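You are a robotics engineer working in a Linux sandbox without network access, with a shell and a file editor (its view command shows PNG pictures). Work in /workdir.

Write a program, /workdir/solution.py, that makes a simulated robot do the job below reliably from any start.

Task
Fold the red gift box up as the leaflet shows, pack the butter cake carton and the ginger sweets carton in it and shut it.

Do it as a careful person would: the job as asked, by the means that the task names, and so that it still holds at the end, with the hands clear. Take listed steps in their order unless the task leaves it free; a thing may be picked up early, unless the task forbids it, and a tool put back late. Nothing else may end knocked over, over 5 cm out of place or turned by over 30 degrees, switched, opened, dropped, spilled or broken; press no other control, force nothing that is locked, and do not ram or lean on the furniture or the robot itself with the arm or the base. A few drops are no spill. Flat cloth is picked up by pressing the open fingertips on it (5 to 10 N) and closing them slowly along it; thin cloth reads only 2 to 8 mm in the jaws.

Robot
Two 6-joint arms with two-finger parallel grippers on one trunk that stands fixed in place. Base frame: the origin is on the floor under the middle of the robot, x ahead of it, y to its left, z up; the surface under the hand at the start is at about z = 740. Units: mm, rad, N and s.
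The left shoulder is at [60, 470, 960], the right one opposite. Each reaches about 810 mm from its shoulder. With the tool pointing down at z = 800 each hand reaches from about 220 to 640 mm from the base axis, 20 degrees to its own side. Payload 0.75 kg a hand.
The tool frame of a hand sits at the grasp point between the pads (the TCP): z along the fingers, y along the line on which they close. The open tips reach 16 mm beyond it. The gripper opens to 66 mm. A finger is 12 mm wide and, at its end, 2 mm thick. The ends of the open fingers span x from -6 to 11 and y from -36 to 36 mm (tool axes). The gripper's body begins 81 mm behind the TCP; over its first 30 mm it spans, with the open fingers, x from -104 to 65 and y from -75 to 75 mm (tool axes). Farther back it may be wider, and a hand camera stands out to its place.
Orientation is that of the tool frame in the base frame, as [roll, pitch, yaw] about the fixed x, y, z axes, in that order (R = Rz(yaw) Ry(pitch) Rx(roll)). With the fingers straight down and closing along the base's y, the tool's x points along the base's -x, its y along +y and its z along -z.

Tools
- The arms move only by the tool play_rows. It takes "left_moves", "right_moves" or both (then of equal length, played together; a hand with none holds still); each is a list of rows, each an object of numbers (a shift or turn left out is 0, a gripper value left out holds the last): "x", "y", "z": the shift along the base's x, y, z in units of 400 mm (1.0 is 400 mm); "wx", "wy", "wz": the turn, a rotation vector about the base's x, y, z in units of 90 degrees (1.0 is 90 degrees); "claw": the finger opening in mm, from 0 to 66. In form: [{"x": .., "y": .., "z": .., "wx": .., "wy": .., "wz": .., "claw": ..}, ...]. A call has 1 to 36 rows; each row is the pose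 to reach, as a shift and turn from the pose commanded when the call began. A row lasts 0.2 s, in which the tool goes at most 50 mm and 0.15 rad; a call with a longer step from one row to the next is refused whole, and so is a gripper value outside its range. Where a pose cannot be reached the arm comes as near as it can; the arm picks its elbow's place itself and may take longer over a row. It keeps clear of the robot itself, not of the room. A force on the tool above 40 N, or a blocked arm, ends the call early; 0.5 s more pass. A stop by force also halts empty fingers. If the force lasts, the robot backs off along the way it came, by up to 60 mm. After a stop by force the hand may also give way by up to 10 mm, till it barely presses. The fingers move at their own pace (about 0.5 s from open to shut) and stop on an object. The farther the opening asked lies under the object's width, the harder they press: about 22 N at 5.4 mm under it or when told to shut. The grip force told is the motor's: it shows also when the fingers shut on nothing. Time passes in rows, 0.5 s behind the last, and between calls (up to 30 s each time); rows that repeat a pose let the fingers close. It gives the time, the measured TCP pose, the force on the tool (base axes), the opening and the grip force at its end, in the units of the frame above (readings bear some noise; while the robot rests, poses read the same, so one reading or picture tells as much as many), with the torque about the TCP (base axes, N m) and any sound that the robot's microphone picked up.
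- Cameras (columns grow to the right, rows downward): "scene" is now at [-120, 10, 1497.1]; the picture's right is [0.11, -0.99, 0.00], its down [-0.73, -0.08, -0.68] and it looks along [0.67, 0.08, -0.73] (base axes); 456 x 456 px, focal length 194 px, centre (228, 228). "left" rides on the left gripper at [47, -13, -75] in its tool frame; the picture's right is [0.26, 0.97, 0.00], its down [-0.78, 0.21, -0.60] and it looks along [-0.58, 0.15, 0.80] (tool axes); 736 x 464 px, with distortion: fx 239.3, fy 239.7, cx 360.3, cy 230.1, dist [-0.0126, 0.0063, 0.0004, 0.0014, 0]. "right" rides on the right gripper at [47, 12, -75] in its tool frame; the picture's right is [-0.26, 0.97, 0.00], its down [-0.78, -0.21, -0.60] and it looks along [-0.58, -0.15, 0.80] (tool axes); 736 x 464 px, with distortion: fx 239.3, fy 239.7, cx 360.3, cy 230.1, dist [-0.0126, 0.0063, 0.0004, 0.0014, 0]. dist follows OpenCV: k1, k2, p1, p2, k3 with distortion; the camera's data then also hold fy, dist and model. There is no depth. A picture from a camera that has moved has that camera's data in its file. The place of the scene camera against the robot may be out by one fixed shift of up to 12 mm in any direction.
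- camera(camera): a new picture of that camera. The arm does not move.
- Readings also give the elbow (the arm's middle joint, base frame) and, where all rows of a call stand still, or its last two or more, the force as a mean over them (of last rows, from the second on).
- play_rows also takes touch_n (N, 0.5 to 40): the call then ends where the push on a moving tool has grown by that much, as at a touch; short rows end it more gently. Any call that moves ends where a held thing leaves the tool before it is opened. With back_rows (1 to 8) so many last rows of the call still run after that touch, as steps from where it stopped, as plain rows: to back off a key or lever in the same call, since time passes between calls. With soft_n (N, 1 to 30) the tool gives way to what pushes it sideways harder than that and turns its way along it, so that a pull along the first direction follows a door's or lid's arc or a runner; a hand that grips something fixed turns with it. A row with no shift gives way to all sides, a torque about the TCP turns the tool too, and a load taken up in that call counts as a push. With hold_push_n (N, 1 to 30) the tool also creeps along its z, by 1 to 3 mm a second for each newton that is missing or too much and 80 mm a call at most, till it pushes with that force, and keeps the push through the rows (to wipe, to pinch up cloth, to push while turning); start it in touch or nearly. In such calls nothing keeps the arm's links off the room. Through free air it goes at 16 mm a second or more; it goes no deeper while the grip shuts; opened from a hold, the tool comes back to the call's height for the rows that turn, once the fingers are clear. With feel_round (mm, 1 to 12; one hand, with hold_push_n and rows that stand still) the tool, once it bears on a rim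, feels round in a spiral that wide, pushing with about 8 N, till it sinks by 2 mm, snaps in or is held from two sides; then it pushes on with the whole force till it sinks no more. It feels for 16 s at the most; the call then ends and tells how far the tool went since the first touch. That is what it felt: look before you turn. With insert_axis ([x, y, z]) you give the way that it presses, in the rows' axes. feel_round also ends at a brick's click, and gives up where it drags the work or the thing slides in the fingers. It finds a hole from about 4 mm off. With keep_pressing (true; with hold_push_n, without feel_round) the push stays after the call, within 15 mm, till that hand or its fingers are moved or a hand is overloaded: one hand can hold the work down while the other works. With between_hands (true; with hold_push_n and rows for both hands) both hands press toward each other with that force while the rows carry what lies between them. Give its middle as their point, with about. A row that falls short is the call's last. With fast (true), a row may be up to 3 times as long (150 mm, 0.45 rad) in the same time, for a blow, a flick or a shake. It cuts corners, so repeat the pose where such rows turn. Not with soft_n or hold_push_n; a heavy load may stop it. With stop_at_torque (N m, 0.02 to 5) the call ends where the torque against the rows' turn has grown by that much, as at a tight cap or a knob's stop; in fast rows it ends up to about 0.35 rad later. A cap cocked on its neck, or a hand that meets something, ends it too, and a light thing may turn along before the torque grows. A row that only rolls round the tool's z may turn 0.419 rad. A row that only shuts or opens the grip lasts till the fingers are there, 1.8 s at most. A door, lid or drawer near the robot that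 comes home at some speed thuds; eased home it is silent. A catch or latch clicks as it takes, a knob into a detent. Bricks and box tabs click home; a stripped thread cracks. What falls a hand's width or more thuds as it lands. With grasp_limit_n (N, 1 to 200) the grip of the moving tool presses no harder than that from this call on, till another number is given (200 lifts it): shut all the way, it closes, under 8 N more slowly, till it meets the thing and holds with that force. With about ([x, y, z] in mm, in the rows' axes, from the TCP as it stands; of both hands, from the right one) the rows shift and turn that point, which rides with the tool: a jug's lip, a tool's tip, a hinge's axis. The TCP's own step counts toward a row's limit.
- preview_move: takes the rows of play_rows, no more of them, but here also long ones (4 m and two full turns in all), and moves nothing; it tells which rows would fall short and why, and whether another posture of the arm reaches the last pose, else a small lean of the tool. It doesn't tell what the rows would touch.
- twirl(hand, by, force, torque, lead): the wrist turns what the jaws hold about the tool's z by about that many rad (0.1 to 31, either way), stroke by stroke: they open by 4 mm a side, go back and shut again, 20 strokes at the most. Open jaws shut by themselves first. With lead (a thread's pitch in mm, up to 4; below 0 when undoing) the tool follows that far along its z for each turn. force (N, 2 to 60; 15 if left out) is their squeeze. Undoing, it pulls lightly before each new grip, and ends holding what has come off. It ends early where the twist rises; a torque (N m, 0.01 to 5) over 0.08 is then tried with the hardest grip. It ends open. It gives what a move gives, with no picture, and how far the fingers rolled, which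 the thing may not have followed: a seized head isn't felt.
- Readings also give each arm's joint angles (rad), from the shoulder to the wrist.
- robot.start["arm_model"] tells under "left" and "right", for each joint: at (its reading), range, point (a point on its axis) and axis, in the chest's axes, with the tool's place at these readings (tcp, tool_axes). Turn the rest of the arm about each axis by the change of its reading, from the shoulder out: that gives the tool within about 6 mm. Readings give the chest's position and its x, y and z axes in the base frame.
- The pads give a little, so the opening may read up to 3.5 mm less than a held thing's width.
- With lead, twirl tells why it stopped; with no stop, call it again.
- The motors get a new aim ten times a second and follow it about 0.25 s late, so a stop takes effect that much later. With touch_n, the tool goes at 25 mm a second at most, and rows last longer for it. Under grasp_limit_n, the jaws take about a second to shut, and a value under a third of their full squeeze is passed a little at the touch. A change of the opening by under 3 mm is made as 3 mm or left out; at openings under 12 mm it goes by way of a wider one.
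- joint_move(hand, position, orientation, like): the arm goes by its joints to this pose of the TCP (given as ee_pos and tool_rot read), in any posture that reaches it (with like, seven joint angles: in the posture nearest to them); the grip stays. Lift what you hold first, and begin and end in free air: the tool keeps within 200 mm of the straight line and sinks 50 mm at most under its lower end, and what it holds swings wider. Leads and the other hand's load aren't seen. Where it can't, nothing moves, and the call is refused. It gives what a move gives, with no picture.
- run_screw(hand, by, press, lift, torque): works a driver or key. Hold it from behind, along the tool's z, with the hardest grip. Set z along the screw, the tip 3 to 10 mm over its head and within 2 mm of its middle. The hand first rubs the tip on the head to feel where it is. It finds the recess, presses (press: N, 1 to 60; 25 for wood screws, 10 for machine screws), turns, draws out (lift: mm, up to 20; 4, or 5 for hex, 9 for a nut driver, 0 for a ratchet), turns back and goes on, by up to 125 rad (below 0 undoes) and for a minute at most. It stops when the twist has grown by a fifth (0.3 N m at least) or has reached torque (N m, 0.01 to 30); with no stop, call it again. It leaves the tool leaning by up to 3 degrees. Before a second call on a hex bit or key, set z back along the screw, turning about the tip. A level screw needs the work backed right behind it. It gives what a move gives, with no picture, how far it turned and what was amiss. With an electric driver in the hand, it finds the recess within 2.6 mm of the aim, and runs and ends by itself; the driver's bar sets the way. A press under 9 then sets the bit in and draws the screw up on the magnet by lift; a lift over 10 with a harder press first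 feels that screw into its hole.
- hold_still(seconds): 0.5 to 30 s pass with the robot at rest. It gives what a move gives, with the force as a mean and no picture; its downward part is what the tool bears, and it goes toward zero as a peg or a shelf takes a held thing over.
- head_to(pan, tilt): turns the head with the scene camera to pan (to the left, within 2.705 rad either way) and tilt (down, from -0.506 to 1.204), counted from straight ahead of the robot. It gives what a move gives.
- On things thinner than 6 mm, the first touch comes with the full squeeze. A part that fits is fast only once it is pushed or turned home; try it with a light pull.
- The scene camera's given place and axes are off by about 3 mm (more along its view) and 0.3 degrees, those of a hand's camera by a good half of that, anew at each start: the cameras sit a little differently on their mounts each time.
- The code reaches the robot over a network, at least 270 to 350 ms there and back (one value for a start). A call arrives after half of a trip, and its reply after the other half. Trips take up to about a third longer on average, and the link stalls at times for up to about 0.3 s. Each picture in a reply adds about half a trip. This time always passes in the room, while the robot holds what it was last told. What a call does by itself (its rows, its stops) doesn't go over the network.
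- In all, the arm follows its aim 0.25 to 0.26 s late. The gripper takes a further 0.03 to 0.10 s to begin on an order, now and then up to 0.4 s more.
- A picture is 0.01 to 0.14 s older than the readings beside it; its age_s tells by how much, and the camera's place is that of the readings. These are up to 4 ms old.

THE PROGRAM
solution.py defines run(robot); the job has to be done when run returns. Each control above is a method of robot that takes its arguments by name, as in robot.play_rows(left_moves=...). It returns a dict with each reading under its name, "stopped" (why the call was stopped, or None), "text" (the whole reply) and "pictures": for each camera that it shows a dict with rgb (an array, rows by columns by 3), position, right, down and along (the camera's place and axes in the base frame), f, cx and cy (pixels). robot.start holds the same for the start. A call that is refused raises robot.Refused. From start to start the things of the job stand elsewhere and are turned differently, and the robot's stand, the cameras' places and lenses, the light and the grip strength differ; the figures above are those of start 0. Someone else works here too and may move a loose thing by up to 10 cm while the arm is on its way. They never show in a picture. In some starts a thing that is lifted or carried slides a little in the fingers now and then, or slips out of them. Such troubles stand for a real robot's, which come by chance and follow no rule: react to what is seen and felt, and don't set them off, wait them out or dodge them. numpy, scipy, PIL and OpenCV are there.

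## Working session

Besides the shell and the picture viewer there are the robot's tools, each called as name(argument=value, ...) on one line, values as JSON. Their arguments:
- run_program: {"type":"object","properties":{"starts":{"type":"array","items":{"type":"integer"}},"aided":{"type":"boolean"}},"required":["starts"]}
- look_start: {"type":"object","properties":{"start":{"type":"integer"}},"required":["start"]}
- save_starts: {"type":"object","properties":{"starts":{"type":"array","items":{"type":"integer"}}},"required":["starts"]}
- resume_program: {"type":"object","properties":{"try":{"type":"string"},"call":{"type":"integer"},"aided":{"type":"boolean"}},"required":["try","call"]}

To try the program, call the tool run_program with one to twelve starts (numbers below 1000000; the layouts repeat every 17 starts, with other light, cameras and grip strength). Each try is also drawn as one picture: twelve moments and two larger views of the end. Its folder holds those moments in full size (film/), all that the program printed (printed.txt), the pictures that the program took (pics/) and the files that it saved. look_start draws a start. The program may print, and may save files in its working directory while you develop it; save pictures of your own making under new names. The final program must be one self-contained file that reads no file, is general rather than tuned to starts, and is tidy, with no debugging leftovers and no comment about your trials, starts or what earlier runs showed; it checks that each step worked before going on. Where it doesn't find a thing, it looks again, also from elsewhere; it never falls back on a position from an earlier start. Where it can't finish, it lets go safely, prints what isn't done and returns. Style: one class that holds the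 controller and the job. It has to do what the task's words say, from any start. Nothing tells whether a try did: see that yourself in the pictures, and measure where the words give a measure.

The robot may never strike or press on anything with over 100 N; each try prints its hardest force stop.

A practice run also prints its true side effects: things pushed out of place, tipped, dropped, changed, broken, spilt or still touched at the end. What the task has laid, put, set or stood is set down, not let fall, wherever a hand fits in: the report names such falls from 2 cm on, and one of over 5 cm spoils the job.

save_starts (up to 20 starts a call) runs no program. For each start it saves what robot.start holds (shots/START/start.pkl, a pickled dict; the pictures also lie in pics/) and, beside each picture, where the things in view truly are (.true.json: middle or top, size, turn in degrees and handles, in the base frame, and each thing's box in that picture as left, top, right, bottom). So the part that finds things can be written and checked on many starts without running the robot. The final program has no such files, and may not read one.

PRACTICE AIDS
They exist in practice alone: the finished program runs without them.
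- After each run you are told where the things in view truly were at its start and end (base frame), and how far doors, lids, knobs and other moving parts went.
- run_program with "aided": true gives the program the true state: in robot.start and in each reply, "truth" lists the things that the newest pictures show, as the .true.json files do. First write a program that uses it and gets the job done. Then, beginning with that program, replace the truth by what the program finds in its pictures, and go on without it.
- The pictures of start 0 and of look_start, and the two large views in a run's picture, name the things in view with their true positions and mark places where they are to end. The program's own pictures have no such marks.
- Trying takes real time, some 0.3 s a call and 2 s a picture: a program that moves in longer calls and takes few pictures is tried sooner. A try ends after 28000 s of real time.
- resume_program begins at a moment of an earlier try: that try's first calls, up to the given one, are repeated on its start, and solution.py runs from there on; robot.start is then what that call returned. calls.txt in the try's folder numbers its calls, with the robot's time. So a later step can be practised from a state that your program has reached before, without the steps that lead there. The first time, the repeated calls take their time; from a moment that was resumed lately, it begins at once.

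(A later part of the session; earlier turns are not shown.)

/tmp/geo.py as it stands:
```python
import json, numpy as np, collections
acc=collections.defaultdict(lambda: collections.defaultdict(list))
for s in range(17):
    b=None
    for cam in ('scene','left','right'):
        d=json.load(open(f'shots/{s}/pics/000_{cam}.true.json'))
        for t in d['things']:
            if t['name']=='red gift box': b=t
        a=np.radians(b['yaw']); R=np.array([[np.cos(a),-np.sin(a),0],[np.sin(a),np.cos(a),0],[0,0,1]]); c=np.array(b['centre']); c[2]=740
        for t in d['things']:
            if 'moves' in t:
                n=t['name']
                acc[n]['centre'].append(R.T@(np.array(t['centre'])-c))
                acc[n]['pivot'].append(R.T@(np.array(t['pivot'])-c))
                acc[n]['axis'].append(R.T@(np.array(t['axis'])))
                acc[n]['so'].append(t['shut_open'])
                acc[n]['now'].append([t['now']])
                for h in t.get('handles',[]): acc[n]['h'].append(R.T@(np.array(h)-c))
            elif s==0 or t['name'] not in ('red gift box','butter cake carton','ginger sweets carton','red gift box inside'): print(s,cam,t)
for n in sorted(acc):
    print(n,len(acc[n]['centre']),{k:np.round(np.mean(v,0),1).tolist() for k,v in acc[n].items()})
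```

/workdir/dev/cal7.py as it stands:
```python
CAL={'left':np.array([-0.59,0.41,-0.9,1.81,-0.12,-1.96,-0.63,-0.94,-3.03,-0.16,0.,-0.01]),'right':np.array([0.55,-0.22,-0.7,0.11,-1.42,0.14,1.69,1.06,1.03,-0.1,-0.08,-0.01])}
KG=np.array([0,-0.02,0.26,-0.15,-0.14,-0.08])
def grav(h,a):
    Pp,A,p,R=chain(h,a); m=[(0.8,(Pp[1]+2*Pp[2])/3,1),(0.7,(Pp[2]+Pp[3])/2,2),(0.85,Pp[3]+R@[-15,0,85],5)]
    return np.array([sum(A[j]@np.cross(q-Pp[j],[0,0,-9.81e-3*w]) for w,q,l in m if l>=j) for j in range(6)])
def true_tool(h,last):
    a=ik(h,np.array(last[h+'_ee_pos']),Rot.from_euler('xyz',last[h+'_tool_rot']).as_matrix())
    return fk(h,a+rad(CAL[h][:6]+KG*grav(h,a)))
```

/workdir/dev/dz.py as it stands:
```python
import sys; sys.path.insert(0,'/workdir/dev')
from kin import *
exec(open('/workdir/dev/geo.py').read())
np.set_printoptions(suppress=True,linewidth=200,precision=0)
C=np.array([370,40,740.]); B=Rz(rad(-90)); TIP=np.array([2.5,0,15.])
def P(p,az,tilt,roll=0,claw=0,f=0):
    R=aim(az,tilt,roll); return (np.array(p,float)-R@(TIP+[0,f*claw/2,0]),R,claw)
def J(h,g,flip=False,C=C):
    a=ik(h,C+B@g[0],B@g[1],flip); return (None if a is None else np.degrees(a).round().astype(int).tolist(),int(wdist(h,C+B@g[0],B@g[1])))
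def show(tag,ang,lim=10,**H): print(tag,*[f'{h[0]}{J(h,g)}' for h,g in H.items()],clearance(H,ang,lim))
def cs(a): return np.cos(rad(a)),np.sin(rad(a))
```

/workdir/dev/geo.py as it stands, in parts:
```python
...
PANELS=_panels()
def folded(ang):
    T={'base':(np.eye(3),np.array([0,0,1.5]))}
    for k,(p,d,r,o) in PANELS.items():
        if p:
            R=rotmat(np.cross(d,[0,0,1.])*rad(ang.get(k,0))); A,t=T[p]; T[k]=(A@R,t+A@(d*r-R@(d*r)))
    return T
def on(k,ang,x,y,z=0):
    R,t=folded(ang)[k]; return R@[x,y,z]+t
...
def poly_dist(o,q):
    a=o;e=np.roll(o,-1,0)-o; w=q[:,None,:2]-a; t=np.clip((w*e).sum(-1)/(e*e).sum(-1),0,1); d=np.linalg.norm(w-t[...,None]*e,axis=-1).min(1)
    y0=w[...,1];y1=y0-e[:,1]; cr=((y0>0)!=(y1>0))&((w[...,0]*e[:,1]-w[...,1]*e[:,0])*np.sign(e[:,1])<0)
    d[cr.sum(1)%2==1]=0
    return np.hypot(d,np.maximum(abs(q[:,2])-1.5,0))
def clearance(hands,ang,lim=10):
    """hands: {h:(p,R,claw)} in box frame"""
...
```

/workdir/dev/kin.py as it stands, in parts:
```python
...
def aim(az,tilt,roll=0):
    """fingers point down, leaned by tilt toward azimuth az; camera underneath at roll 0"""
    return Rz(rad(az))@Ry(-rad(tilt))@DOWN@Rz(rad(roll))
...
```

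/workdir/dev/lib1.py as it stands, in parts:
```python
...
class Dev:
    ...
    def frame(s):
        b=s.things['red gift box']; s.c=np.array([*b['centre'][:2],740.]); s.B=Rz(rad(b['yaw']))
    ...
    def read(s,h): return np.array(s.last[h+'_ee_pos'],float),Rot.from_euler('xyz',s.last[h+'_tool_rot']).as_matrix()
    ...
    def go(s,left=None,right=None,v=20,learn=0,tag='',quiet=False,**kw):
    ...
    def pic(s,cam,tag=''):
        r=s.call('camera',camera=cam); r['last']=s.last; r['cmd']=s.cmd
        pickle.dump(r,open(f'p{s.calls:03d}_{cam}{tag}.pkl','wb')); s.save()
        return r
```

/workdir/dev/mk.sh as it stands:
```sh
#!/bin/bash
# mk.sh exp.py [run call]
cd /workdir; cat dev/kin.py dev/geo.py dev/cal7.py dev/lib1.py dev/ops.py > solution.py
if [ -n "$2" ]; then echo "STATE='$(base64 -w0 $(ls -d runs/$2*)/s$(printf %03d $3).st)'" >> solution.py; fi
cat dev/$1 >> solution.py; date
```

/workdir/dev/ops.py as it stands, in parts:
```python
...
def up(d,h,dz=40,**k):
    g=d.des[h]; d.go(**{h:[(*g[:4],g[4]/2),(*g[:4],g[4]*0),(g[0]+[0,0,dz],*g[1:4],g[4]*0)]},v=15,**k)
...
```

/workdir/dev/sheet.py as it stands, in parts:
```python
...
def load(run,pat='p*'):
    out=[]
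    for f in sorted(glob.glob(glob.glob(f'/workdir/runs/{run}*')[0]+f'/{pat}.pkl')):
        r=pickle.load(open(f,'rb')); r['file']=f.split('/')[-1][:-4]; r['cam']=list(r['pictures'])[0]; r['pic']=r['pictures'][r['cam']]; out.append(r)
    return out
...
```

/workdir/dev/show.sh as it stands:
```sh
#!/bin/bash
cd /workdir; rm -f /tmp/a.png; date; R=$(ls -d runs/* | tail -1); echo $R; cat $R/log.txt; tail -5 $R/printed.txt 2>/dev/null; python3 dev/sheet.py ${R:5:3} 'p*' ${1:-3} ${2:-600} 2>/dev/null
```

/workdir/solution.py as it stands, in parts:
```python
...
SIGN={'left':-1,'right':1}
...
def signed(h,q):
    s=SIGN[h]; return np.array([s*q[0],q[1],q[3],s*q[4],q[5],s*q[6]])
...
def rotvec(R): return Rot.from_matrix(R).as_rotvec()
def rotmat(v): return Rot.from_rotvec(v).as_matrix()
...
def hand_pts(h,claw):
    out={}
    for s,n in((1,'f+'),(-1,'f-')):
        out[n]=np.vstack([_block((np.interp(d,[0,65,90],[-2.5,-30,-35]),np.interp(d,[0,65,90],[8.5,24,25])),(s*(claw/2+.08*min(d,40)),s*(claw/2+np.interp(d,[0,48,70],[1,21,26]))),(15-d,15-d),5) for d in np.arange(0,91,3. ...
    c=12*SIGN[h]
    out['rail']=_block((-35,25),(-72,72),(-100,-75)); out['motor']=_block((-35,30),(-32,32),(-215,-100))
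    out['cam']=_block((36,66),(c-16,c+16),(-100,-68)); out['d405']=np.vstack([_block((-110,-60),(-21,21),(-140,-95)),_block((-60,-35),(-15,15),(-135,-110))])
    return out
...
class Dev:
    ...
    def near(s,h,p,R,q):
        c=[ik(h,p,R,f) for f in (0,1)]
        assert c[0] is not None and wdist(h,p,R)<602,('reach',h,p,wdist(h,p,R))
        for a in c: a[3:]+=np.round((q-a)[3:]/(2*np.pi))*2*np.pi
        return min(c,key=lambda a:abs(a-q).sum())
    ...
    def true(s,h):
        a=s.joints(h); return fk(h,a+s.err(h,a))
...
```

```bash
cd /workdir && cat > /tmp/d1.py <<'E'
exec(open('/workdir/dev/dz.py').read())
C[0]=380
A={'B':80,'L':-15}
def W(a,ins,x=-30,t=14,c=66):
    E=on('F',{'F':a},x,-119.5,-1.5); u=aim(90,t)[:,2] if a<90-t else np.array([0,cs(a)[0],-cs(a)[1]])
    return P(E+ins*u,90,t,-90,c,1)
for hold in (P([35,25,5],180,30,180,40),P([35,15,5],180,30,180,60)):
  for a,ins in((0,0),(30,0),(60,0),(90,14),(120,14),(142,14)):
    show(a,dict(A,F=a),left=W(a,ins),right=hold)
E
python3 /tmp/d1.py
```

```text
0 l([-66, 36, 99, 20, 41, -170], 436) r([47, 49, 79, 36, 35, 110], 503) l.f+/table -0, l.f+/F 0, r.f+/table 3, r.f+/base 0, r.f+/B 0, r.f+/L 0, r.f+/rbe 0, r.f+/rw 0, r.f-/table 2, r.f-/base 0, r.rail/L 0, r.rail/rbe 5, r.rail/rw 0, hands 43
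30 l([-65, 32, 98, 18, 45, -167], 440) r([47, 49, 79, 36, 35, 110], 503) l.f+/F 0, r.f+/table 3, r.f+/base 0, r.f+/B 0, r.f+/L 0, r.f+/rbe 0, r.f+/rw 0, r.f-/table 2, r.f-/base 0, r.rail/L 0, r.rail/rbe 5, r.rail/rw 0, hands 47
60 l([-62, 31, 94, 16, 49, -162], 452) r([47, 49, 79, 36, 35, 110], 503) l.f+/F 0, r.f+/table 3, r.f+/base 0, r.f+/B 0, r.f+/L 0, r.f+/rbe 0, r.f+/rw 0, r.f-/table 2, r.f-/base 0, r.rail/L 0, r.rail/rbe 5, r.rail/rw 0, hands 53
90 l([-59, 34, 90, 16, 50, -158], 467) r([47, 49, 79, 36, 35, 110], 503) l.f+/F 0, r.f+/table 3, r.f+/base 0, r.f+/B 0, r.f+/L 0, r.f+/rbe 0, r.f+/rw 0, r.f-/table 2, r.f-/base 0, r.rail/L 0, r.rail/rfe 9, r.rail/rbe 5, r.rail/rw 0, hands 36
120 l([-56, 37, 86, 15, 50, -155], 480) r([47, 49, 79, 36, 35, 110], 503) l.f+/F 0, r.f+/table 3, r.f+/base 0, r.f+/B 0, r.f+/L 0, r.f+/rbe 0, r.f+/rw 0, r.f-/table 2, r.f-/base 0, r.f-/F 3, r.f-/rfe 4, r.rail/L 0, r.rail/rbe 5, r.rail/rw 0, hands 16
142 l([-55, 39, 84, 15, 49, -154], 487) r([47, 49, 79, 36, 35, 110], 503) l.f+/F 0, r.f+/table 3, r.f+/base 0, r.f+/B 0, r.f+/L 0, r.f+/rbe 0, r.f+/rw 0, r.f-/table 2, r.f-/base 0, r.f-/F 0, r.f-/rfe 2, r.rail/L 0, r.rail/rbe 5, r.rail/rw 0, hands 1
0 l([-66, 36, 99, 20, 41, -170], 436) r([47, 48, 81, 37, 34, 109], 496) l.f+/table -0, l.f+/F 0, r.f+/table 3, r.f+/base 0, r.f+/B 0, r.f+/L 0, r.f+/rbe 0, r.f+/rw 0, r.f-/table 2, r.f-/base 0, r.rail/L 0, r.rail/rbe 5, r.rail/rw 0, hands 36
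30 l([-65, 32, 98, 18, 45, -167], 440) r([47, 48, 81, 37, 34, 109], 496) l.f+/F 0, r.f+/table 3, r.f+/base 0, r.f+/B 0, r.f+/L 0, r.f+/rbe 0, r.f+/rw 0, r.f-/table 2, r.f-/base 0, r.rail/L 0, r.rail/rbe 5, r.rail/rw 0, hands 43
60 l([-62, 31, 94, 16, 49, -162], 452) r([47, 48, 81, 37, 34, 109], 496) l.f+/F 0, r.f+/table 3, r.f+/base 0, r.f+/B 0, r.f+/L 0, r.f+/rbe 0, r.f+/rw 0, r.f-/table 2, r.f-/base 0, r.rail/L 0, r.rail/rbe 5, r.rail/rw 0, hands 46
90 l([-59, 34, 90, 16, 50, -158], 467) r([47, 48, 81, 37, 34, 109], 496) l.f+/F 0, r.f+/table 3, r.f+/base 0, r.f+/B 0, r.f+/L 0, r.f+/rbe 0, r.f+/rw 0, r.f-/table 2, r.f-/base 0, r.rail/L 0, r.rail/rfe 4, r.rail/rbe 5, r.rail/rw 0, hands 32
120 l([-56, 37, 86, 15, 50, -155], 480) r([47, 48, 81, 37, 34, 109], 496) l.f+/F 0, r.f+/table 3, r.f+/base 0, r.f+/B 0, r.f+/L 0, r.f+/rbe 0, r.f+/rw 0, r.f-/table 2, r.f-/base 0, r.f-/F 0, r.f-/rfe 0, r.rail/L 0, r.rail/rbe 5, r.rail/rw 0, hands 7
142 l([-55, 39, 84, 15, 49, -154], 487) r([47, 48, 81, 37, 34, 109], 496) l.f+/F 0, r.f+/table 3, r.f+/base 0, r.f+/B 0, r.f+/L 0, r.f+/rbe 0, r.f+/rw 0, r.f-/table 2, r.f-/base 0, r.f-/F 0, r.f-/rfe 5, r.rail/L 0, r.rail/rbe 5, r.rail/rw 0, hands 2
```

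```bash
cd /workdir && cat > /tmp/d1.py <<'E'
exec(open('/workdir/dev/dz.py').read())
C[0]=380
A={'B':80,'L':-15}
def W(a,ins,x=-35):
    az=np.interp(a,[50,110],[90,40]); t=np.interp(a,[50,110],[14,25]); c=np.interp(a,[80,120],[66,30])
    E=on('F',{'F':a},x,-119.5,-1.5); u=aim(90,14)[:,2] if a<76 else np.array([0,cs(a)[0],-cs(a)[1]])
    return P(E+ins*u,az,t,az-180,c,1)
for hold in (P([45,15,6],90,5,180,60),):
  for a,ins in((0,0),(30,0),(60,0),(90,14),(120,14),(142,14)):
    show(a,dict(A,F=a),left=W(a,ins),right=hold)
E
python3 /tmp/d1.py
cat > dev/e14.py <<'E'
def run(robot):
    d=Dev(robot); P=d.P; d.frame()
    def W(a,ins=0,Fr=0,Ft=0,x=-35,dr=0,dz=0):
        az=np.interp(a,[50,110],[90,40]); t=np.interp(a,[50,110],[14,25]); c=np.interp(a,[80,120],[66,30]); co,si=cs(a)
        E=on('F',{'F':a},x,-119.5-dr,-1.5); u=aim(90,14)[:,2] if a<76 else np.array([0,co,-si])
        return P(E+ins*u+[0,0,dz],az,t,az-180,c,1,F=Fr*np.array([0,co,-si])+Ft*np.array([0,si,co]))
    d.go(left=[P([-170,30,110],-20,50,-30,66,1),P([-120,-80,80],60,14,-90,66,1),W(0,dr=9,dz=25)],v=30,quiet=True)
    hold(d,'right',45,15,90,5,-180,c=60,N=12); d.frame()
    d.go(left=[W(0,dr=9,dz=10),W(0,dr=8),W(0,Fr=3),W(0,Fr=7,dr=-1)],v=4,tag='push')
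    d.go(left=[W(a,Fr=7,Ft=min(2.5,a/6),dr=-2) for a in(5,10,15,20)],v=5,tag='lift')
    d.go(left=[W(30,0,6,2.5,dr=-2),W(45,0,4,3),W(60,0,1,3)],v=6,tag='lift')
    d.go(left=[W(70,8,0,3),W(80,14,0,4),W(90,14,0,4.5)],v=6,tag=90)
    d.pic('scene')
    d.go(left=[W(105,14,0,5),W(120,14,0,6)],v=6,tag=120)
    d.go(left=[W(135,14,0,7)],v=6,tag=135)
    d.go(left=[W(142,14,0,9)],v=6,tag=142)
    d.go(left=[W(148,14,0,11)],v=6,tag=148)
    d.pic('left');d.pic('scene')
    d.go(left=[W(135,14,0,3),W(115,14),W(90,14),W(70,14),W(70,14,dz=40)],v=9,tag='back')
    up(d,'right',70); d.pic('scene')
E
dev/mk.sh e14.py 024 49 && python3 dev/fake.py
```

```text
0 l([-65, 35, 100, 20, 40, -170], 432) r([56, 57, 56, -5, 65, -122], 560) l.f+/table -0, l.f+/F 0, r.f+/table 6, r.f+/base 3, r.f-/table 6, r.f-/base 3, r.cam/L 8, hands 4
30 l([-64, 32, 99, 18, 45, -167], 436) r([56, 57, 56, -5, 65, -122], 560) l.f+/F 0, r.f+/table 6, r.f+/base 3, r.f-/table 6, r.f-/base 3, r.cam/L 8, hands 3
60 l([-62, 29, 99, 18, 44, -164], 437) r([56, 57, 56, -5, 65, -122], 560) l.f+/F 0, r.f+/table 6, r.f+/base 3, r.f-/table 6, r.f-/base 3, r.cam/L 8, hands 1
90 l([-57, 27, 104, 17, 30, -161], 416) r([56, 57, 56, -5, 65, -122], 560) l.f+/F 0, r.f+/table 6, r.f+/base 3, r.f-/table 6, r.f-/base 3, r.cam/L 8, hands 3
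120 l([-53, 28, 108, 4, 20, -146], 404) r([56, 57, 56, -5, 65, -122], 560) l.f+/F 0, r.f+/table 6, r.f+/base 3, r.f+/F 7, r.f+/rfe 9, r.f-/table 6, r.f-/base 3, r.f-/F 7, r.cam/L 8, hands 8
142 l([-51, 31, 105, 2, 19, -143], 412) r([56, 57, 56, -5, 65, -122], 560) l.f+/F 0, r.f+/table 6, r.f+/base 3, r.f+/F 0, r.f+/rfe 1, r.f-/table 6, r.f-/base 3, r.f-/F 0, r.cam/L 8, hands 6
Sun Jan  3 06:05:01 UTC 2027
near singular left [300. 110. 800.] [ -61.   25.  110.   17.   36. -150.]
ok
```

```bash
cd /workdir && sed -i 's/P(\[45,15,6\],90,5,180,60)/P([50,24,6],107,3,180,56)/' /tmp/d1.py && python3 /tmp/d1.py | cut -c1-4,85-; sed -i "s/hold(d,'right',45,15,90,5,-180,c=60,N=12)/hold(d,'right',50,24,107,3,-180,c=56,N=12)/" dev/e14.py; dev/mk.sh e14.py 024 49 && python3 dev/fake.py
```

```text
0 l( -0, l.f+/F 0, r.f+/table 6, r.f+/base 3, r.f-/table 6, r.f-/base 3, r.cam/L 0, hands 7
30 lr.f+/table 6, r.f+/base 3, r.f-/table 6, r.f-/base 3, r.cam/L 0, hands 7
60 lr.f+/table 6, r.f+/base 3, r.f-/table 6, r.f-/base 3, r.cam/L 0, hands 9
90 l r.f+/table 6, r.f+/base 3, r.f-/table 6, r.f-/base 3, r.cam/L 0, hands 11
120  r.f+/table 6, r.f+/base 3, r.f-/table 6, r.f-/base 3, r.f-/F 5, r.cam/L 0, hands 16
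142  r.f+/table 6, r.f+/base 3, r.f-/table 6, r.f-/base 3, r.f-/F 0, r.cam/L 0, hands 10
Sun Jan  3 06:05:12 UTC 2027
near singular left [300. 110. 800.] [ -61.   25.  110.   17.   36. -150.]
ok
```

resume_program(try="024_start7", call=49, aided=true)

```text
start 7: the program ran to its end; ended at 91 s after 1 calls; force stops 0; side effects: none; picture: runs/025_start7/film.png
truly, at the start (base frame, mm): red gift box middle [339.0, 1.0, 741.0], turned -92.0 degrees; butter cake carton middle [371.0, 411.0, 750.0], turned -48.0 degrees; red gift box inside top [343.0, 1.0, 743.0], turned -92.0 degrees; ginger sweets carton middle [403.0, -257.0, 749.0], turned -180.0 degrees; red gift box right outer wall middle [334.0, -124.0, 741.0], turned to -0.0 degrees (shut 90.0, open 0.0); red gift box right wall top middle [333.0, -158.0, 741.0], turned to 0.0 degrees (shut 90.0, open 0.0); red gift box right back ear middle [421.0, -117.0, 741.0], turned to 0.0 degrees (shut 90.0, open 0.0); red gift box right front ear middle [248.0, -110.0, 741.0], turned to -0.0 degrees (shut 90.0, open 0.0); red gift box right inner wall middle [331.0, -193.0, 741.0], turned to 0.0 degrees (shut 90.0, open 0.0); red gift box back wall middle [427.0, -2.0, 741.0], turned to -0.0 degrees (shut 90.0, open 0.0); red gift box front wall middle [251.0, 5.0, 741.0], turned to 0.0 degrees (shut 90.0, open 0.0); red gift box left outer wall middle [344.0, 126.0, 741.0], turned to -0.0 degrees (shut 90.0, open 0.0); red gift box left wall top middle [345.0, 161.0, 741.0], turned to 0.0 degrees (shut 90.0, open 0.0); red gift box left inner wall middle [346.0, 195.0, 741.0], turned to 0.0 degrees (shut 90.0, open 0.0); red gift box left front ear middle [257.0, 120.0, 741.0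], turned to -0.0 degrees (shut 90.0, open 0.0); red gift box right lid wing middle [510.0, -111.0, 741.0], turned to 0.0 degrees (shut 90.0, open 0.0)
truly, at the end (base frame, mm): red gift box middle [379.0, 38.0, 741.0], turned -91.0 degrees; butter cake carton middle [371.0, 411.0, 750.0], turned -48.0 degrees; red gift box inside top [383.0, 38.0, 743.0], turned -91.0 degrees; ginger sweets carton middle [403.0, -257.0, 749.0], turned -180.0 degrees; red gift box front wall middle [292.0, 40.0, 742.0], turned to 1.1 degrees (shut 90.0, open 0.0); red gift box back wall middle [441.0, 36.0, 773.0], turned to 80.0 degrees (shut 90.0, open 0.0); red gift box left front ear middle [296.0, 155.0, 742.0], turned to 0.0 degrees (shut 90.0, open 0.0); red gift box left outer wall middle [383.0, 163.0, 742.0], turned to 0.1 degrees (shut 90.0, open 0.0); red gift box left wall top middle [384.0, 198.0, 742.0], turned to 0.1 degrees (shut 90.0, open 0.0); red gift box left back ear middle [447.0, 151.0, 771.0], turned to -7.3 degrees (shut 90.0, open 0.0); red gift box lid middle [470.0, 35.0, 853.0], turned to -14.9 degrees (shut 90.0, open 0.0); red gift box left inner wall middle [384.0, 232.0, 742.0], turned to -0.0 degrees (shut 90.0, open 0.0); red gift box right front ear middle [290.0, -75.0, 743.0], turned to 1.2 degrees (shut 90.0, open 0.0); red gift box right outer wall middle [376.0, -87.0, 742.0], turned to 0.0 degrees (shut 90.0, open 0.0); red gift box left lid wing middle [475.0, 140.0, 853.0], turned to -6.6 degrees (shut 90.0, open 0.0); red gift box right back ear middle [444.0, -78.0, 770.0], turned to -13.5 degrees (shut 90.0, open 0.0)
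truly, parts that move: red gift box right outer wall turns from 90 (shut) to 0 (open) degrees: -0 at the start, -0 to -0 on the way, 0 at the end; red gift box right wall top turns from 90 (shut) to 0 (open) degrees: 0 at the start, 0 to 0 on the way, 0 at the end; red gift box right back ear turns from 90 (shut) to 0 (open) degrees: 0 at the start, -13.5 to 0 on the way, -13.5 at the end; red gift box right front ear turns from 90 (shut) to 0 (open) degrees: -0 at the start, -0 to 1.2 on the way, 1.2 at the end; red gift box right inner wall turns from 90 (shut) to 0 (open) degrees: 0 at the start, 0 to 0 on the way, 0 at the end; red gift box back wall turns from 90 (shut) to 0 (open) degrees: -0 at the start, -0 to 148.1 on the way, 80 at the end; red gift box front wall turns from 90 (shut) to 0 (open) degrees: 0 at the start, 0 to 1.1 on the way, 1.1 at the end; red gift box left outer wall turns from 90 (shut) to 0 (open) degrees: -0 at the start, -0 to 0.1 on the way, 0.1 at the end
```

```bash
cd /workdir && dev/show.sh 2 600
```

```text
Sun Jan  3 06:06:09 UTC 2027
runs/025_start7
!! ['left hand out of reach, approached as far as the arm can: row 34 (row 34: the arm would meet the other arm; short by 11.0 mm and 0.052 rad)']
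```

```bash
cd /workdir && cat > dev/fake.py <<'E'
import sys,pickle,os,numpy as np
sys.path.insert(0,'/workdir'); os.makedirs('/tmp/fake',exist_ok=True); os.chdir('/tmp/fake'); open('log.txt','w')
import solution as S
from scipy.spatial import cKDTree
HP={}
def pts(h,p,R,c):
    k=(h,int(c/11))
    if k not in HP: HP[k]={n:q[::3] for n,q in S.hand_pts(h,c).items()}
    return {n:q@R.T+p for n,q in HP[k].items()}
class R:
    Refused=ValueError
    def __init__(s):
        import json
        s.start=pickle.load(open('/workdir/shots/7/start.pkl','rb')); s.start['truth']=json.load(open('/workdir/shots/7/pics/000_scene.true.json'))['things']
        s.r=dict(s.start); s.r['text']='time'; s.n=0; s.c={'left':66,'right':66}
        if S.STATE:
            st=pickle.loads(S.base64.b64decode(S.STATE)); s.r.update(st['last']); s.n=st['calls']; s.c={h:st['des'][h][2] for h in s.c}
            for h in s.c: s.r[h+'_ee_pos']=st['cmd'][h][0]; s.r[h+'_tool_rot']=S.Rot.from_matrix(st['cmd'][h][1]).as_euler('xyz')
    def play_rows(s,**kw):
        s.r=dict(s.r); s.n+=1; tr={}
        for h in('left','right'):
            p0=np.array(s.r[h+'_ee_pos']);R0=S.Rot.from_euler('xyz',s.r[h+'_tool_rot']).as_matrix(); pp,RR=p0,R0; q=S.signed(h,s.r[h+'_joint angles']); lo=99
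            if h+'_moves' not in kw: tr[h]=[(p0,R0,s.c[h])]*36; continue
            tr[h]=[]
            for r in kw[h+'_moves']:
                p=p0+400*np.array([r['x'],r['y'],r['z']]);Rr=S.rotmat(np.pi/2*np.array([r['wx'],r['wy'],r['wz']]))@R0
                assert np.linalg.norm(p-pp)<50 and np.linalg.norm(S.rotvec(Rr@RR.T))<.15,(np.linalg.norm(p-pp),np.linalg.norm(S.rotvec(Rr@RR.T)))
                pp,RR=p,Rr; q=S.Dev.near(None,h,p,Rr,q); lo=min(lo,abs(q[4])); s.c[h]=r['claw']; tr[h].append((p,Rr,r['claw']))
            if lo<.12: print(s.n,'near singular',h,np.degrees(lo).round())
            g=S.SIGN[h]; s.r[h+'_ee_pos']=p;s.r[h+'_tool_rot']=S.Rot.from_matrix(Rr).as_euler('xyz'); s.r[h+'_joint angles']=[g*q[0],q[1],0,q[2],g*q[3],q[4],g*q[5]]
        worst={}
        for i,(a,b) in enumerate(zip(tr['left'],tr['right'])):
            A=pts('left',*a);B=pts('right',*b); T=cKDTree(np.vstack(list(B.values()))); names=np.concatenate([[n]*len(q) for n,q in B.items()])
            for n,q in A.items():
                d,j=T.query(q,distance_upper_bound=9)
                if d.min()<9: k=f'l.{n}/r.{names[j[d.argmin()]]}'; worst[k]=min(worst.get(k,(99,)),(round(d.min()),i))
            for h,H in(('l',A),('r',B)):
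                for n,q in H.items():
                    d=np.hypot(np.maximum(q[:,0]-173,0),np.maximum(q[:,2]-833,0)).min()
                    if d<10: k=f'{h}.{n}/platform'; worst[k]=min(worst.get(k,(99,)),(round(d),i))
                    d=q[:,2].min()-740
                    if d<6 and n[0]!='f': k=f'{h}.{n}/table'; worst[k]=min(worst.get(k,(99,)),(round(d),i))
        if worst: print(s.n,worst)
        return s.r
    def joint_move(s,hand,position,orientation,like):
        s.n+=1; s.r=dict(s.r); s.r[hand+'_ee_pos']=position; s.r[hand+'_tool_rot']=orientation; s.r[hand+'_joint angles']=like; return s.r
    def __getattr__(s,n):
        def f(**k): s.n+=1; return dict(s.r)
        return f
S.run(R()); print('ok',[l for l in open('log.txt') if 'fast' in l])
E
python3 - <<'E'
import re
s=open('/workdir/dev/e14.py').read()
s=s.replace("    d.go(left=[P([-170,30,110]","    d.go(right=HP(d,'right',52,22,107,3,-180,56,dz=40),quiet=True)\n    d.go(left=[P([-170,30,110]").replace("x=-35","x=-40").replace("'right',50,24","'right',52,24")
open('/workdir/dev/e14.py','w').write(s)
E
dev/mk.sh e14.py 024 49 && python3 dev/fake.py
```

```text
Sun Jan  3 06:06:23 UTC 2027
ok []
```

resume_program(try="024_start7", call=49, aided=true)

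```text
start 7: the program ran to its end; ended at 121 s after 19 calls; force stops 0; side effects: none; picture: runs/026_start7/film.png
truly, at the start (base frame, mm): red gift box middle [339.0, 1.0, 741.0], turned -92.0 degrees; butter cake carton middle [371.0, 411.0, 750.0], turned -48.0 degrees; red gift box inside top [343.0, 1.0, 743.0], turned -92.0 degrees; ginger sweets carton middle [403.0, -257.0, 749.0], turned -180.0 degrees; red gift box right outer wall middle [334.0, -124.0, 741.0], turned to -0.0 degrees (shut 90.0, open 0.0); red gift box right wall top middle [333.0, -158.0, 741.0], turned to 0.0 degrees (shut 90.0, open 0.0); red gift box right back ear middle [421.0, -117.0, 741.0], turned to 0.0 degrees (shut 90.0, open 0.0); red gift box right front ear middle [248.0, -110.0, 741.0], turned to -0.0 degrees (shut 90.0, open 0.0); red gift box right inner wall middle [331.0, -193.0, 741.0], turned to 0.0 degrees (shut 90.0, open 0.0); red gift box back wall middle [427.0, -2.0, 741.0], turned to -0.0 degrees (shut 90.0, open 0.0); red gift box front wall middle [251.0, 5.0, 741.0], turned to 0.0 degrees (shut 90.0, open 0.0); red gift box left outer wall middle [344.0, 126.0, 741.0], turned to -0.0 degrees (shut 90.0, open 0.0); red gift box left wall top middle [345.0, 161.0, 741.0], turned to 0.0 degrees (shut 90.0, open 0.0); red gift box left inner wall middle [346.0, 195.0, 741.0], turned to 0.0 degrees (shut 90.0, open 0.0); red gift box left front ear middle [257.0, 120.0, 741.0], turned to -0.0 degrees (shut 90.0, open 0.0); red gift box right lid wing middle [510.0, -111.0, 741.0], turned to 0.0 degrees (shut 90.0, open 0.0)
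truly, at the end (base frame, mm): red gift box middle [387.0, 38.0, 741.0], turned -95.0 degrees; butter cake carton middle [371.0, 411.0, 750.0], turned -48.0 degrees; red gift box inside top [391.0, 38.0, 743.0], turned -95.0 degrees; ginger sweets carton middle [403.0, -257.0, 749.0], turned -180.0 degrees; red gift box back wall middle [449.0, 32.0, 773.0], turned to 79.4 degrees (shut 90.0, open 0.0); red gift box right back ear middle [443.0, -82.0, 770.0], turned to -13.5 degrees (shut 90.0, open 0.0); red gift box right lid wing middle [468.0, -76.0, 853.0], turned to 0.1 degrees (shut 90.0, open 0.0); red gift box lid middle [478.0, 29.0, 853.0], turned to -14.9 degrees (shut 90.0, open 0.0); red gift box right outer wall middle [375.0, -87.0, 742.0], turned to 0.0 degrees (shut 90.0, open 0.0); red gift box front wall middle [301.0, 46.0, 751.0], turned to 18.7 degrees (shut 90.0, open 0.0); red gift box left front ear middle [313.0, 160.0, 751.0], turned to 0.0 degrees (shut 90.0, open 0.0); red gift box right wall top middle [372.0, -121.0, 742.0], turned to 0.2 degrees (shut 90.0, open 0.0); red gift box right front ear middle [291.0, -69.0, 752.0], turned to 1.2 degrees (shut 90.0, open 0.0); red gift box left outer wall middle [398.0, 162.0, 741.0], turned to -0.0 degrees (shut 90.0, open 0.0); red gift box right inner wall middle [368.0, -155.0, 742.0], turned to -0.0 degrees (shut 90.0, open 0.0); red gift box tuck flap middle [513.0, 26.0, 928.0], turned to -0.0 degrees (shut 90.0, open 0.0)
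truly, parts that move: red gift box right outer wall turns from 90 (shut) to 0 (open) degrees: -0 at the start, -0 to -0 on the way, 0 at the end; red gift box right wall top turns from 90 (shut) to 0 (open) degrees: 0 at the start, 0 to 0.2 on the way, 0.2 at the end; red gift box right back ear turns from 90 (shut) to 0 (open) degrees: 0 at the start, -13.5 to 0 on the way, -13.5 at the end; red gift box right front ear turns from 90 (shut) to 0 (open) degrees: -0 at the start, -0 to 1.2 on the way, 1.2 at the end; red gift box right inner wall turns from 90 (shut) to 0 (open) degrees: 0 at the start, 0 to 0 on the way, -0 at the end; red gift box back wall turns from 90 (shut) to 0 (open) degrees: -0 at the start, -0 to 80 on the way, 79.4 at the end; red gift box front wall turns from 90 (shut) to 0 (open) degrees: 0 at the start, 0 to 18.7 on the way, 18.7 at the end; red gift box left outer wall turns from 90 (shut) to 0 (open) degrees: -0 at the start, -0 to 0.1 on the way, -0 at the end
```

```bash
cd /workdir && dev/show.sh 2 600
```

```text
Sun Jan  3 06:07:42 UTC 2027
runs/026_start7
54 hold R [52.4 24.6  6.8] e [0.4 0.6 0.5] F [-3  1 22] | [0 0 1] -91 t0 F=1 B=80 L=-15 rfe=1 rbe=-14
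55 push L [ -39.5 -117.8    2.4] e [0.5 0.7 2.4] F [-12 -18   8] | [0 1 1] -92 t0 F=1 B=80 L=-15 rfe=1 rbe=-14
56 lift L [ -47.1 -107.6   13.7] e [-7.1  6.7 -7.2] F [ -3  -7 -10] | [0 8 2] -95 t0 F=12 B=80 L=-15 rfe=1 rbe=-14
57 lift L [-43.6 -83.2  55.2] e [-3.6  6.1 -0.2] F [11  6 -4] | [-1  8  1] -95 t0 F=19 B=80 L=-15 rfe=1 rbe=-14
58 90 L [-44.  -49.3  50.8] e [-4.   8.7  0.3] F [10  6 -6] | [-1  8  1] -95 t0 F=19 B=80 L=-15 rfe=1 lbe=-7 rbe=-14
60 120 L [-47.7 -24.1  41.5] e [-7.7  9.2 -3.2] F [1 1 4] | [-1  8  1] -95 t0 F=19 B=80 L=-15 rfe=1 lbe=-7 rbe=-14 lw=-7
61 135 L [-48.2 -15.4  31.5] e [-8.2  7.5 -5.7] F [-6 -6  4] | [-1  8  1] -95 t0 F=19 B=80 L=-15 rfe=1 lbe=-7 rbe=-14 lw=-7
62 142 L [-50.4 -12.2  24.3] e [-10.4   6.6  -8.5] F [-7 -7  4] | [-1  8  1] -95 t0 F=19 B=80 L=-15 rfe=1 lbe=-7 rbe=-14 lw=-7
63 148 L [-53.3 -10.   15.7] e [-13.3   5.7 -13.1] F [-7 -8  4] | [-1  8  1] -95 t0 F=19 B=80 L=-15 rfe=1 lbe=-7 rbe=-14
66 back L [-39.6 -77.   84.8] e [ 0.4 -0.9 -1.8] F [-1  0 -7] | [-1  8  1] -95 t0 F=19 B=80 L=-15 rfe=1 lbe=-7 rbe=-14 lw=-7
67  R [55.1 23.7 69. ] e [ 3.1 -0.3 -7.2] F [ 3 -1 -7] | [0 8 1] -95 t0 F=19 B=79 L=-15 rfe=1 lbe=-7 rbe=-14
```

```bash
cd /workdir && cat > /tmp/d1.py <<'E'
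exec(open('/workdir/dev/dz.py').read())
C[0]=385
A={'B':80,'L':-15}
def W(a,ins,x=-32):
    az=np.interp(a,[50,110],[90,40]); t=np.interp(a,[50,110],[14,25]); c=np.interp(a,[70,110],[66,10])
    E=on('F',{'F':a},x,-119.5,-1.5); u=aim(90,14)[:,2] if a<76 else np.array([0,cs(a)[0],-cs(a)[1]])
    return P(E+ins*u,az,t,az-180,c,1)
for hold in (P([-10,20,6],165,32,270),P([-10,20,6],165,32,180),P([-10,20,6],165,32,225)):
  for a,ins in((0,0),(70,0),(90,14),(142,14)):
    show(a,dict(A,F=a),lim=9,left=W(a,ins),right=hold)
E
python3 /tmp/d1.py | sed 's/[lr].f.\/\(table\|base\) -\?[0-9]*, //g'
```

```text
0 l([-65, 36, 99, 20, 41, -169], 436) r([53, 51, 74, 26, 27, -133], 517) l.f+/F 0, r.cam/B 2, r.cam/L 1, r.cam/rw 8, hands 2
70 l([-60, 28, 99, 19, 41, -163], 436) r([53, 51, 74, 26, 27, -133], 517) l.f+/F 0, r.cam/B 2, r.cam/L 1, r.cam/rw 8, hands 1
90 l([-58, 28, 104, 18, 29, -162], 416) r([53, 51, 74, 26, 27, -133], 517) l.f+/F 0, r.rail/rfe 8, r.cam/B 2, r.cam/L 1, r.cam/rw 8, hands 3
142 l([-52, 31, 105, 3, 18, -145], 412) r([53, 51, 74, 26, 27, -133], 517) l.f+/F 0, l.f-/F 0, r.f+/F 0, r.f-/F 7, r.rail/F 6, r.rail/rfe 5, r.cam/B 2, r.cam/L 1, r.cam/rw 8, hands 1
0 l([-65, 36, 99, 20, 41, -169], 436) r([52, 51, 74, 27, 27, 136], 516) l.f+/F 0, r.rail/B 0, r.rail/L 0, r.rail/rbe 5, r.rail/rw 1, hands 9
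70 l([-60, 28, 99, 19, 41, -163], 436) r([52, 51, 74, 27, 27, 136], 516) l.f+/F 0, r.rail/F 7, r.rail/B 0, r.rail/L 0, r.rail/rbe 5, r.rail/rw 1, hands 27
90 l([-58, 28, 104, 18, 29, -162], 416) r([52, 51, 74, 27, 27, 136], 516) l.f+/F 0, r.rail/F 1, r.rail/B 0, r.rail/L 0, r.rail/rbe 5, r.rail/rw 1, hands 29
142 l([-52, 31, 105, 3, 18, -145], 412) r([52, 51, 74, 27, 27, 136], 516) l.f+/F 0, l.f-/F 0, r.f-/F 0, r.rail/B 0, r.rail/L 0, r.rail/rbe 5, r.rail/rw 1, r.d405/rfe 9, hands 20
0 l([-65, 36, 99, 20, 41, -169], 436) r([53, 51, 74, 27, 27, -178], 516) l.f+/F 0, r.rail/B 1, r.rail/L 2, r.rail/rbe 8, r.rail/rw 4, r.cam/L 1, hands 2
70 l([-60, 28, 99, 19, 41, -163], 436) r([53, 51, 74, 27, 27, -178], 516) l.f+/F 0, r.rail/B 1, r.rail/L 2, r.rail/rbe 8, r.rail/rw 4, r.cam/L 1, r.d405/F 1, r.d405/rfe 0, hands 1
90 l([-58, 28, 104, 18, 29, -162], 416) r([53, 51, 74, 27, 27, -178], 516) l.f+/F 0, r.rail/B 1, r.rail/L 2, r.rail/rbe 8, r.rail/rw 4, r.cam/L 1, r.d405/F 0, r.d405/rfe 0, hands 3
142 l([-52, 31, 105, 3, 18, -145], 412) r([53, 51, 74, 27, 27, -178], 516) l.f+/F 0, l.f-/F 0, r.f+/F 0, r.f-/F 0, r.rail/B 1, r.rail/L 2, r.rail/rbe 8, r.rail/rw 4, r.cam/L 1, hands 2
```

```bash
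cd /workdir && cat >> dev/dz.py <<'E'
def kf(K,a): K=np.array(K,float); return [np.interp(a,K[:,0],K[:,i]) for i in range(1,K.shape[1])]
import re
def show(tag,ang,lim=9,**H): print(tag,*[f'{h[0]}{J(h,g)[0][3:]}{J(h,g)[1]}' if J(h,g)[0] else f'{h[0]} FAR' for h,g in H.items()],re.sub(r'[lr].f./(table|base) -?\d+, ','',clearance(H,ang,lim)))
E
cat > /tmp/d1.py <<'E'
exec(open('/workdir/dev/dz.py').read())
C[0]=385
A={'B':80,'L':-15}
def W(a,ins,x=-62):
    az,t,c=kf([(25,90,14,66),(60,42,26,66),(90,42,28,40),(120,42,28,26)],a)
    E=on('F',{'F':a},x,-119.5,-1.5); u=aim(90,14)[:,2] if a<76 else np.array([0,cs(a)[0],-cs(a)[1]])
    return P(E+ins*u,az,t,az-180,c,1)
for hold in (P([10,24,6],102,3,180,66),):
  for a in (0,45): show(a,dict(A,F=a),left=P(on('F',{'F':a},-25,-119.5,-1.5),90,14,-90,66,1),right=hold)
  for a,ins in((18,14),(45,14),(70,14),(90,14),(120,14),(142,14)):
    show(a,dict(A,F=a),left=W(a,ins),right=hold)
E
python3 /tmp/d1.py
```

```text
0 l[19, 42, -169]443 r[-2, 80, -136]599 l.f+/F 0, r.cam/L 0, hands 2
45 l[17, 48, -164]452 r[-2, 80, -136]599 l.f+/F 0, r.cam/L 0, hands 1
18 l[20, 38, -168]412 r[-2, 80, -136]599 l.f+/F 2, r.cam/L 0, hands 3
45 l[26, 26, -172]380 r[-2, 80, -136]599 l.f+/F 2, r.cam/L 0, hands 3
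70 l[11, 14, -155]362 r[-2, 80, -136]599 l.f+/F 1, r.cam/L 0, hands 8
90 l[11, 12, -153]363 r[-2, 80, -136]599 l.f+/F 0, r.cam/L 0, hands 8
120 l[6, 12, -146]374 r[-2, 80, -136]599 l.f+/F 0, r.f-/F 7, r.cam/L 0, hands 7
142 l[3, 11, -142]383 r[-2, 80, -136]599 l.f+/F 0, r.f-/F 0, r.cam/L 0, hands 5
```

```bash
cd /workdir && cat > dev/e15.py <<'E'
def run(robot):
    d=Dev(robot); P=d.P; d.frame()
    def W(a,ins=0,Fr=0,Ft=0,x=-40,dr=0,dz=0):
        az=np.interp(a,[50,110],[90,40]); t=np.interp(a,[50,110],[14,25]); c=np.interp(a,[80,120],[66,30]); co,si=cs(a)
        E=on('F',{'F':a},x,-119.5,-1.5); u=aim(90,14)[:,2] if a<76 else np.array([0,co,-si])
        F=Fr*np.array([0,co,-si])+Ft*np.array([0,si,co]); F[0]=.4*F[1]
        return P(E+ins*u+[0,-dr,dz],az,t,az-180,c,1,F=F)
    hold(d,'right',52,26,107,3,-180,c=56,N=14); d.frame(); a=d.ang['F']
    d.go(left=[W(a,dr=10,dz=50),W(a,15,dr=10)],v=15,quiet=True)
    d.go(left=[W(a,15,1),W(a+8,15,2,1.5),W(45,15,1.5,2.5),W(60,15,1,3)],v=6,tag='lift')
    d.go(left=[W(75,14,0,3.5),W(90,13,0,4)],v=6,tag=90)
    d.go(left=[W(105,12,0,5),W(120,11,0,6)],v=6,tag=120)
    d.go(left=[W(135,10,0,7)],v=6,tag=135)
    d.go(left=[W(142,10,0,9)],v=6,tag=142)
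    d.go(left=[W(148,10,0,11)],v=6,tag=148)
    d.pic('left');d.pic('scene')
    d.go(left=[W(135,14,0,3),W(115,14),W(90,14),W(70,14),W(70,14,dz=40)],v=9,tag='back')
    d.pic('scene')
E
dev/mk.sh e15.py 026 68 && python3 dev/fake.py
```

```text
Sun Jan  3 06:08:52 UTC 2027
ok []
```

resume_program(try="026_start7", call=68, aided=true)

```text
start 7: the program ran to its end; ended at 142 s after 13 calls; force stops 0; side effects: month box is still touched; picture: runs/027_start7/film.png
truly, at the start (base frame, mm): red gift box middle [339.0, 1.0, 741.0], turned -92.0 degrees; butter cake carton middle [371.0, 411.0, 750.0], turned -48.0 degrees; red gift box inside top [343.0, 1.0, 743.0], turned -92.0 degrees; ginger sweets carton middle [403.0, -257.0, 749.0], turned -180.0 degrees; red gift box right outer wall middle [334.0, -124.0, 741.0], turned to -0.0 degrees (shut 90.0, open 0.0); red gift box right wall top middle [333.0, -158.0, 741.0], turned to 0.0 degrees (shut 90.0, open 0.0); red gift box right back ear middle [421.0, -117.0, 741.0], turned to 0.0 degrees (shut 90.0, open 0.0); red gift box right front ear middle [248.0, -110.0, 741.0], turned to -0.0 degrees (shut 90.0, open 0.0); red gift box right inner wall middle [331.0, -193.0, 741.0], turned to 0.0 degrees (shut 90.0, open 0.0); red gift box back wall middle [427.0, -2.0, 741.0], turned to -0.0 degrees (shut 90.0, open 0.0); red gift box front wall middle [251.0, 5.0, 741.0], turned to 0.0 degrees (shut 90.0, open 0.0); red gift box left outer wall middle [344.0, 126.0, 741.0], turned to -0.0 degrees (shut 90.0, open 0.0); red gift box left wall top middle [345.0, 161.0, 741.0], turned to 0.0 degrees (shut 90.0, open 0.0); red gift box left inner wall middle [346.0, 195.0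, 741.0], turned to 0.0 degrees (shut 90.0, open 0.0); red gift box left front ear middle [257.0, 120.0, 741.0], turned to -0.0 degrees (shut 90.0, open 0.0); red gift box right lid wing middle [510.0, -111.0, 741.0], turned to 0.0 degrees (shut 90.0, open 0.0)
truly, at the end (base frame, mm): red gift box middle [388.0, 38.0, 741.0], turned -96.0 degrees; butter cake carton middle [371.0, 411.0, 750.0], turned -48.0 degrees; red gift box inside top [392.0, 38.0, 743.0], turned -96.0 degrees; ginger sweets carton middle [403.0, -257.0, 749.0], turned -180.0 degrees; red gift box back wall middle [450.0, 32.0, 773.0], turned to 79.3 degrees (shut 90.0, open 0.0); red gift box right back ear middle [443.0, -82.0, 770.0], turned to -13.5 degrees (shut 90.0, open 0.0); red gift box right outer wall middle [375.0, -86.0, 741.0], turned to 0.0 degrees (shut 90.0, open 0.0); red gift box front wall middle [327.0, 45.0, 772.0], turned to 80.9 degrees (shut 90.0, open 0.0); red gift box right front ear middle [311.0, -69.0, 771.0], turned to -10.3 degrees (shut 90.0, open 0.0); red gift box left front ear middle [335.0, 159.0, 771.0], turned to -10.3 degrees (shut 90.0, open 0.0); red gift box right wall top middle [371.0, -121.0, 742.0], turned to 0.2 degrees (shut 90.0, open 0.0); red gift box right lid wing middle [468.0, -76.0, 853.0], turned to 0.1 degrees (shut 90.0, open 0.0); red gift box lid middle [479.0, 29.0, 853.0], turned to -14.9 degrees (shut 90.0, open 0.0); red gift box right inner wall middle [368.0, -155.0, 742.0], turned to -0.0 degrees (shut 90.0, open 0.0); red gift box left outer wall middle [401.0, 163.0, 742.0], turned to -0.0 degrees (shut 90.0, open 0.0); red gift box left lid wing middle [493.0, 133.0, 852.0], turned to -6.6 degrees (shut 90.0, open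 0.0)
truly, parts that move: red gift box right outer wall turns from 90 (shut) to 0 (open) degrees: -0 at the start, -0 to -0 on the way, 0 at the end; red gift box right wall top turns from 90 (shut) to 0 (open) degrees: 0 at the start, 0 to 0.2 on the way, 0.2 at the end; red gift box right back ear turns from 90 (shut) to 0 (open) degrees: 0 at the start, -13.5 to 0 on the way, -13.5 at the end; red gift box right front ear turns from 90 (shut) to 0 (open) degrees: -0 at the start, -27.2 to 1.2 on the way, -10.3 at the end; red gift box right inner wall turns from 90 (shut) to 0 (open) degrees: 0 at the start, 0 to 0 on the way, -0 at the end; red gift box back wall turns from 90 (shut) to 0 (open) degrees: -0 at the start, -0 to 80 on the way, 79.3 at the end; red gift box front wall turns from 90 (shut) to 0 (open) degrees: 0 at the start, 0 to 146.6 on the way, 80.9 at the end; red gift box left outer wall turns from 90 (shut) to 0 (open) degrees: -0 at the start, -0 to 0.1 on the way, -0 at the end
```

```bash
cd /workdir && dev/show.sh 3 500
```

```text
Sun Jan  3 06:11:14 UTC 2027
runs/027_start7
70 hold R [53.  26.   6.8] e [ 1.  -0.   0.5] F [-11   7  27] | [0 0 1] -95 t0 F=19 B=79 L=-15 rfe=1 lbe=-7 rbe=-14 lw=-7
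72 lift L [-39.7 -86.6  38.4] e [ 0.3 -0.9 -2.3] F [11  3 -6] | [0 0 1] -95 t0 F=56 B=79 L=-15 rfe=1 lbe=-7 rbe=-14
73 90 L [-39.2 -58.   48.2] e [ 0.8  0.  -3.3] F [11  4 -8] | [0 0 1] -96 t0 F=89 B=79 L=-15 rfe=1 lbe=-7 rbe=-14
74 120 L [-39.7 -26.7  49. ] e [0.3 5.1 1.8] F [ -4 -10   7] | [0 1 1] -96 t0 F=124 B=79 L=-15 rfe=1 lbe=-7 rbe=-14 lw=-7
75 135 L [-38.4 -16.8  41.5] e [1.6 3.3 1.5] F [ -7 -15   9] | [0 1 1] -96 t0 F=137 B=79 L=-15 lfe=-3 rfe=-3 lbe=-7 rbe=-14 lw=-7
76 142 L [-38.  -14.6  38.4] e [2.  1.1 3.1] F [ -7 -15  16] | [0 1 1] -96 t0 F=140 B=79 L=-15 lfe=-10 rfe=-10 lbe=-7 rbe=-14 lw=-7
77 148 L [-37.8 -11.7  35.6] e [2.2 0.7 4.7] F [-12 -18  21] | [0 1 1] -96 t0 F=145 B=79 L=-15 lfe=-21 rfe=-21 lbe=-7 rbe=-14 lw=-7
80 back L [-39.4 -76.8  84.9] e [ 0.6 -0.7 -1.7] F [-1  0 -8] | [0 1 1] -96 t0 F=81 B=79 L=-15 lfe=-10 rfe=-10 lbe=-7 rbe=-14 lw=-7
```

```bash
cd /workdir && cat >> dev/geo.py <<'E'
_FP={}
def finger_pts(claw,f=0):
    k=(round(claw),f)
    if k not in _FP: H=hand_pts('left',claw); _FP[k]=np.vstack([H[n] for n,s in(('f+',1),('f-',-1)) if f in(0,s)])-[2.5,f*claw/2,15]
    return _FP[k]
def against(k,ang,x,y,R,claw=0,f=0,gap=0):
    """tip point such that the finger just touches the outer face of panel k near flat (x,y); also the inward normal"""
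    A,t=folded(ang)[k]; q=finger_pts(claw,f)@R.T@A+[x,y,0]; z=q[:,2].copy(); q[:,2]=0
    z=z[poly_dist(PANELS[k][3],q)==0].max()
    return A@[x,y,-1.5-z-gap]+t,A[:,2]
E
cat > /tmp/d1.py <<'E'
exec(open('/workdir/dev/dz.py').read())
C[0]=385
A={'B':80,'L':-15,'F':81}
hold=P([52,26,6],107,3,180,56)
def W(k,a,K,gap=0):
    o=kf(K,a); p,n=against(k,dict(A,**{k:a}),-130,74 if k[1]=='b' else -74,aim(*o),gap=gap); return P(p,*o),p
K=[(0,-5,50,-15),(90,5,48,-10),(170,22,46,-5)]
for a,g in((-10,8),(20,0),(60,0),(90,0),(130,0),(168,0)): w,p=W('lbe',a,K,g); show((a,p),dict(A,lbe=a),left=w,right=hold)
A['lbe']=92
K=[(0,15,42,-10),(90,0,34,-20),(170,-25,30,-35)]
for a,g in((-10,8),(20,0),(60,0),(90,0),(130,0),(168,0)): w,p=W('lfe',a,K,g); show((a,p),dict(A,lfe=a),left=w,right=hold)
E
python3 /tmp/d1.py | sed 's/r\[[^]]*\]...//; s/r.cam.L 0, //; s/array//'
```

```text
(-10, ([-125.,   90.,   13.])) l[-69, 53, 113]457  l.f-/lbe 6, hands 137
(20, ([-131.,   55.,   19.])) l[-75, 49, 120]416  l.f+/lbe 8, l.f-/lbe 0, hands 129
(60, ([-114.,   28.,   24.])) l[-85, 43, 125]385  l.f+/lbe 1, l.f-/lbe 0, hands 108
(90, ([-95.,  20.,  26.])) l[-91, 38, 127]379  l.f+/lbe 0, l.f-/lbe 0, hands 90
(130, ([-68.,  26.,  25.])) l[-102, 30, 128]382  l.f+/lbe 0, l.f-/lbe 0, l.rail/lw 1, hands 63
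(168, ([-52.,  48.,  21.])) l[-109, 24, 128]397  l.f+/B 5, l.f+/L 5, l.f+/lbe 0, l.f+/lw 7, l.f-/lbe 1, l.rail/lw 0, hands 43
(-10, ([-125.,  -93.,   13.])) l[-133, 31, 154]261  l.f+/lfe 6, hands 132
(20, ([-132.,  -57.,   19.])) l[-109, 28, 136]293  l.f+/lfe 0, l.f-/lfe 7, hands 124
(60, ([-115.,  -28.,   24.])) l[-80, 28, 108]344  l.f+/lfe 0, l.f-/lfe 0, hands 94
(90, ([-96., -20.,  25.])) l[-65, 30, 91]375  l.f+/lfe 0, l.f-/lfe 0, hands 72
(130, ([-68., -26.,  24.])) l[-52, 37, 78]411  l.f+/lfe 1, l.f-/lfe 0, hands 45
(168, ([-51., -48.,  21.])) l[-45, 43, 72]428  l.f+/F 8, l.f+/lfe 1, l.f-/F 2, l.f-/lfe 0, hands 24
```

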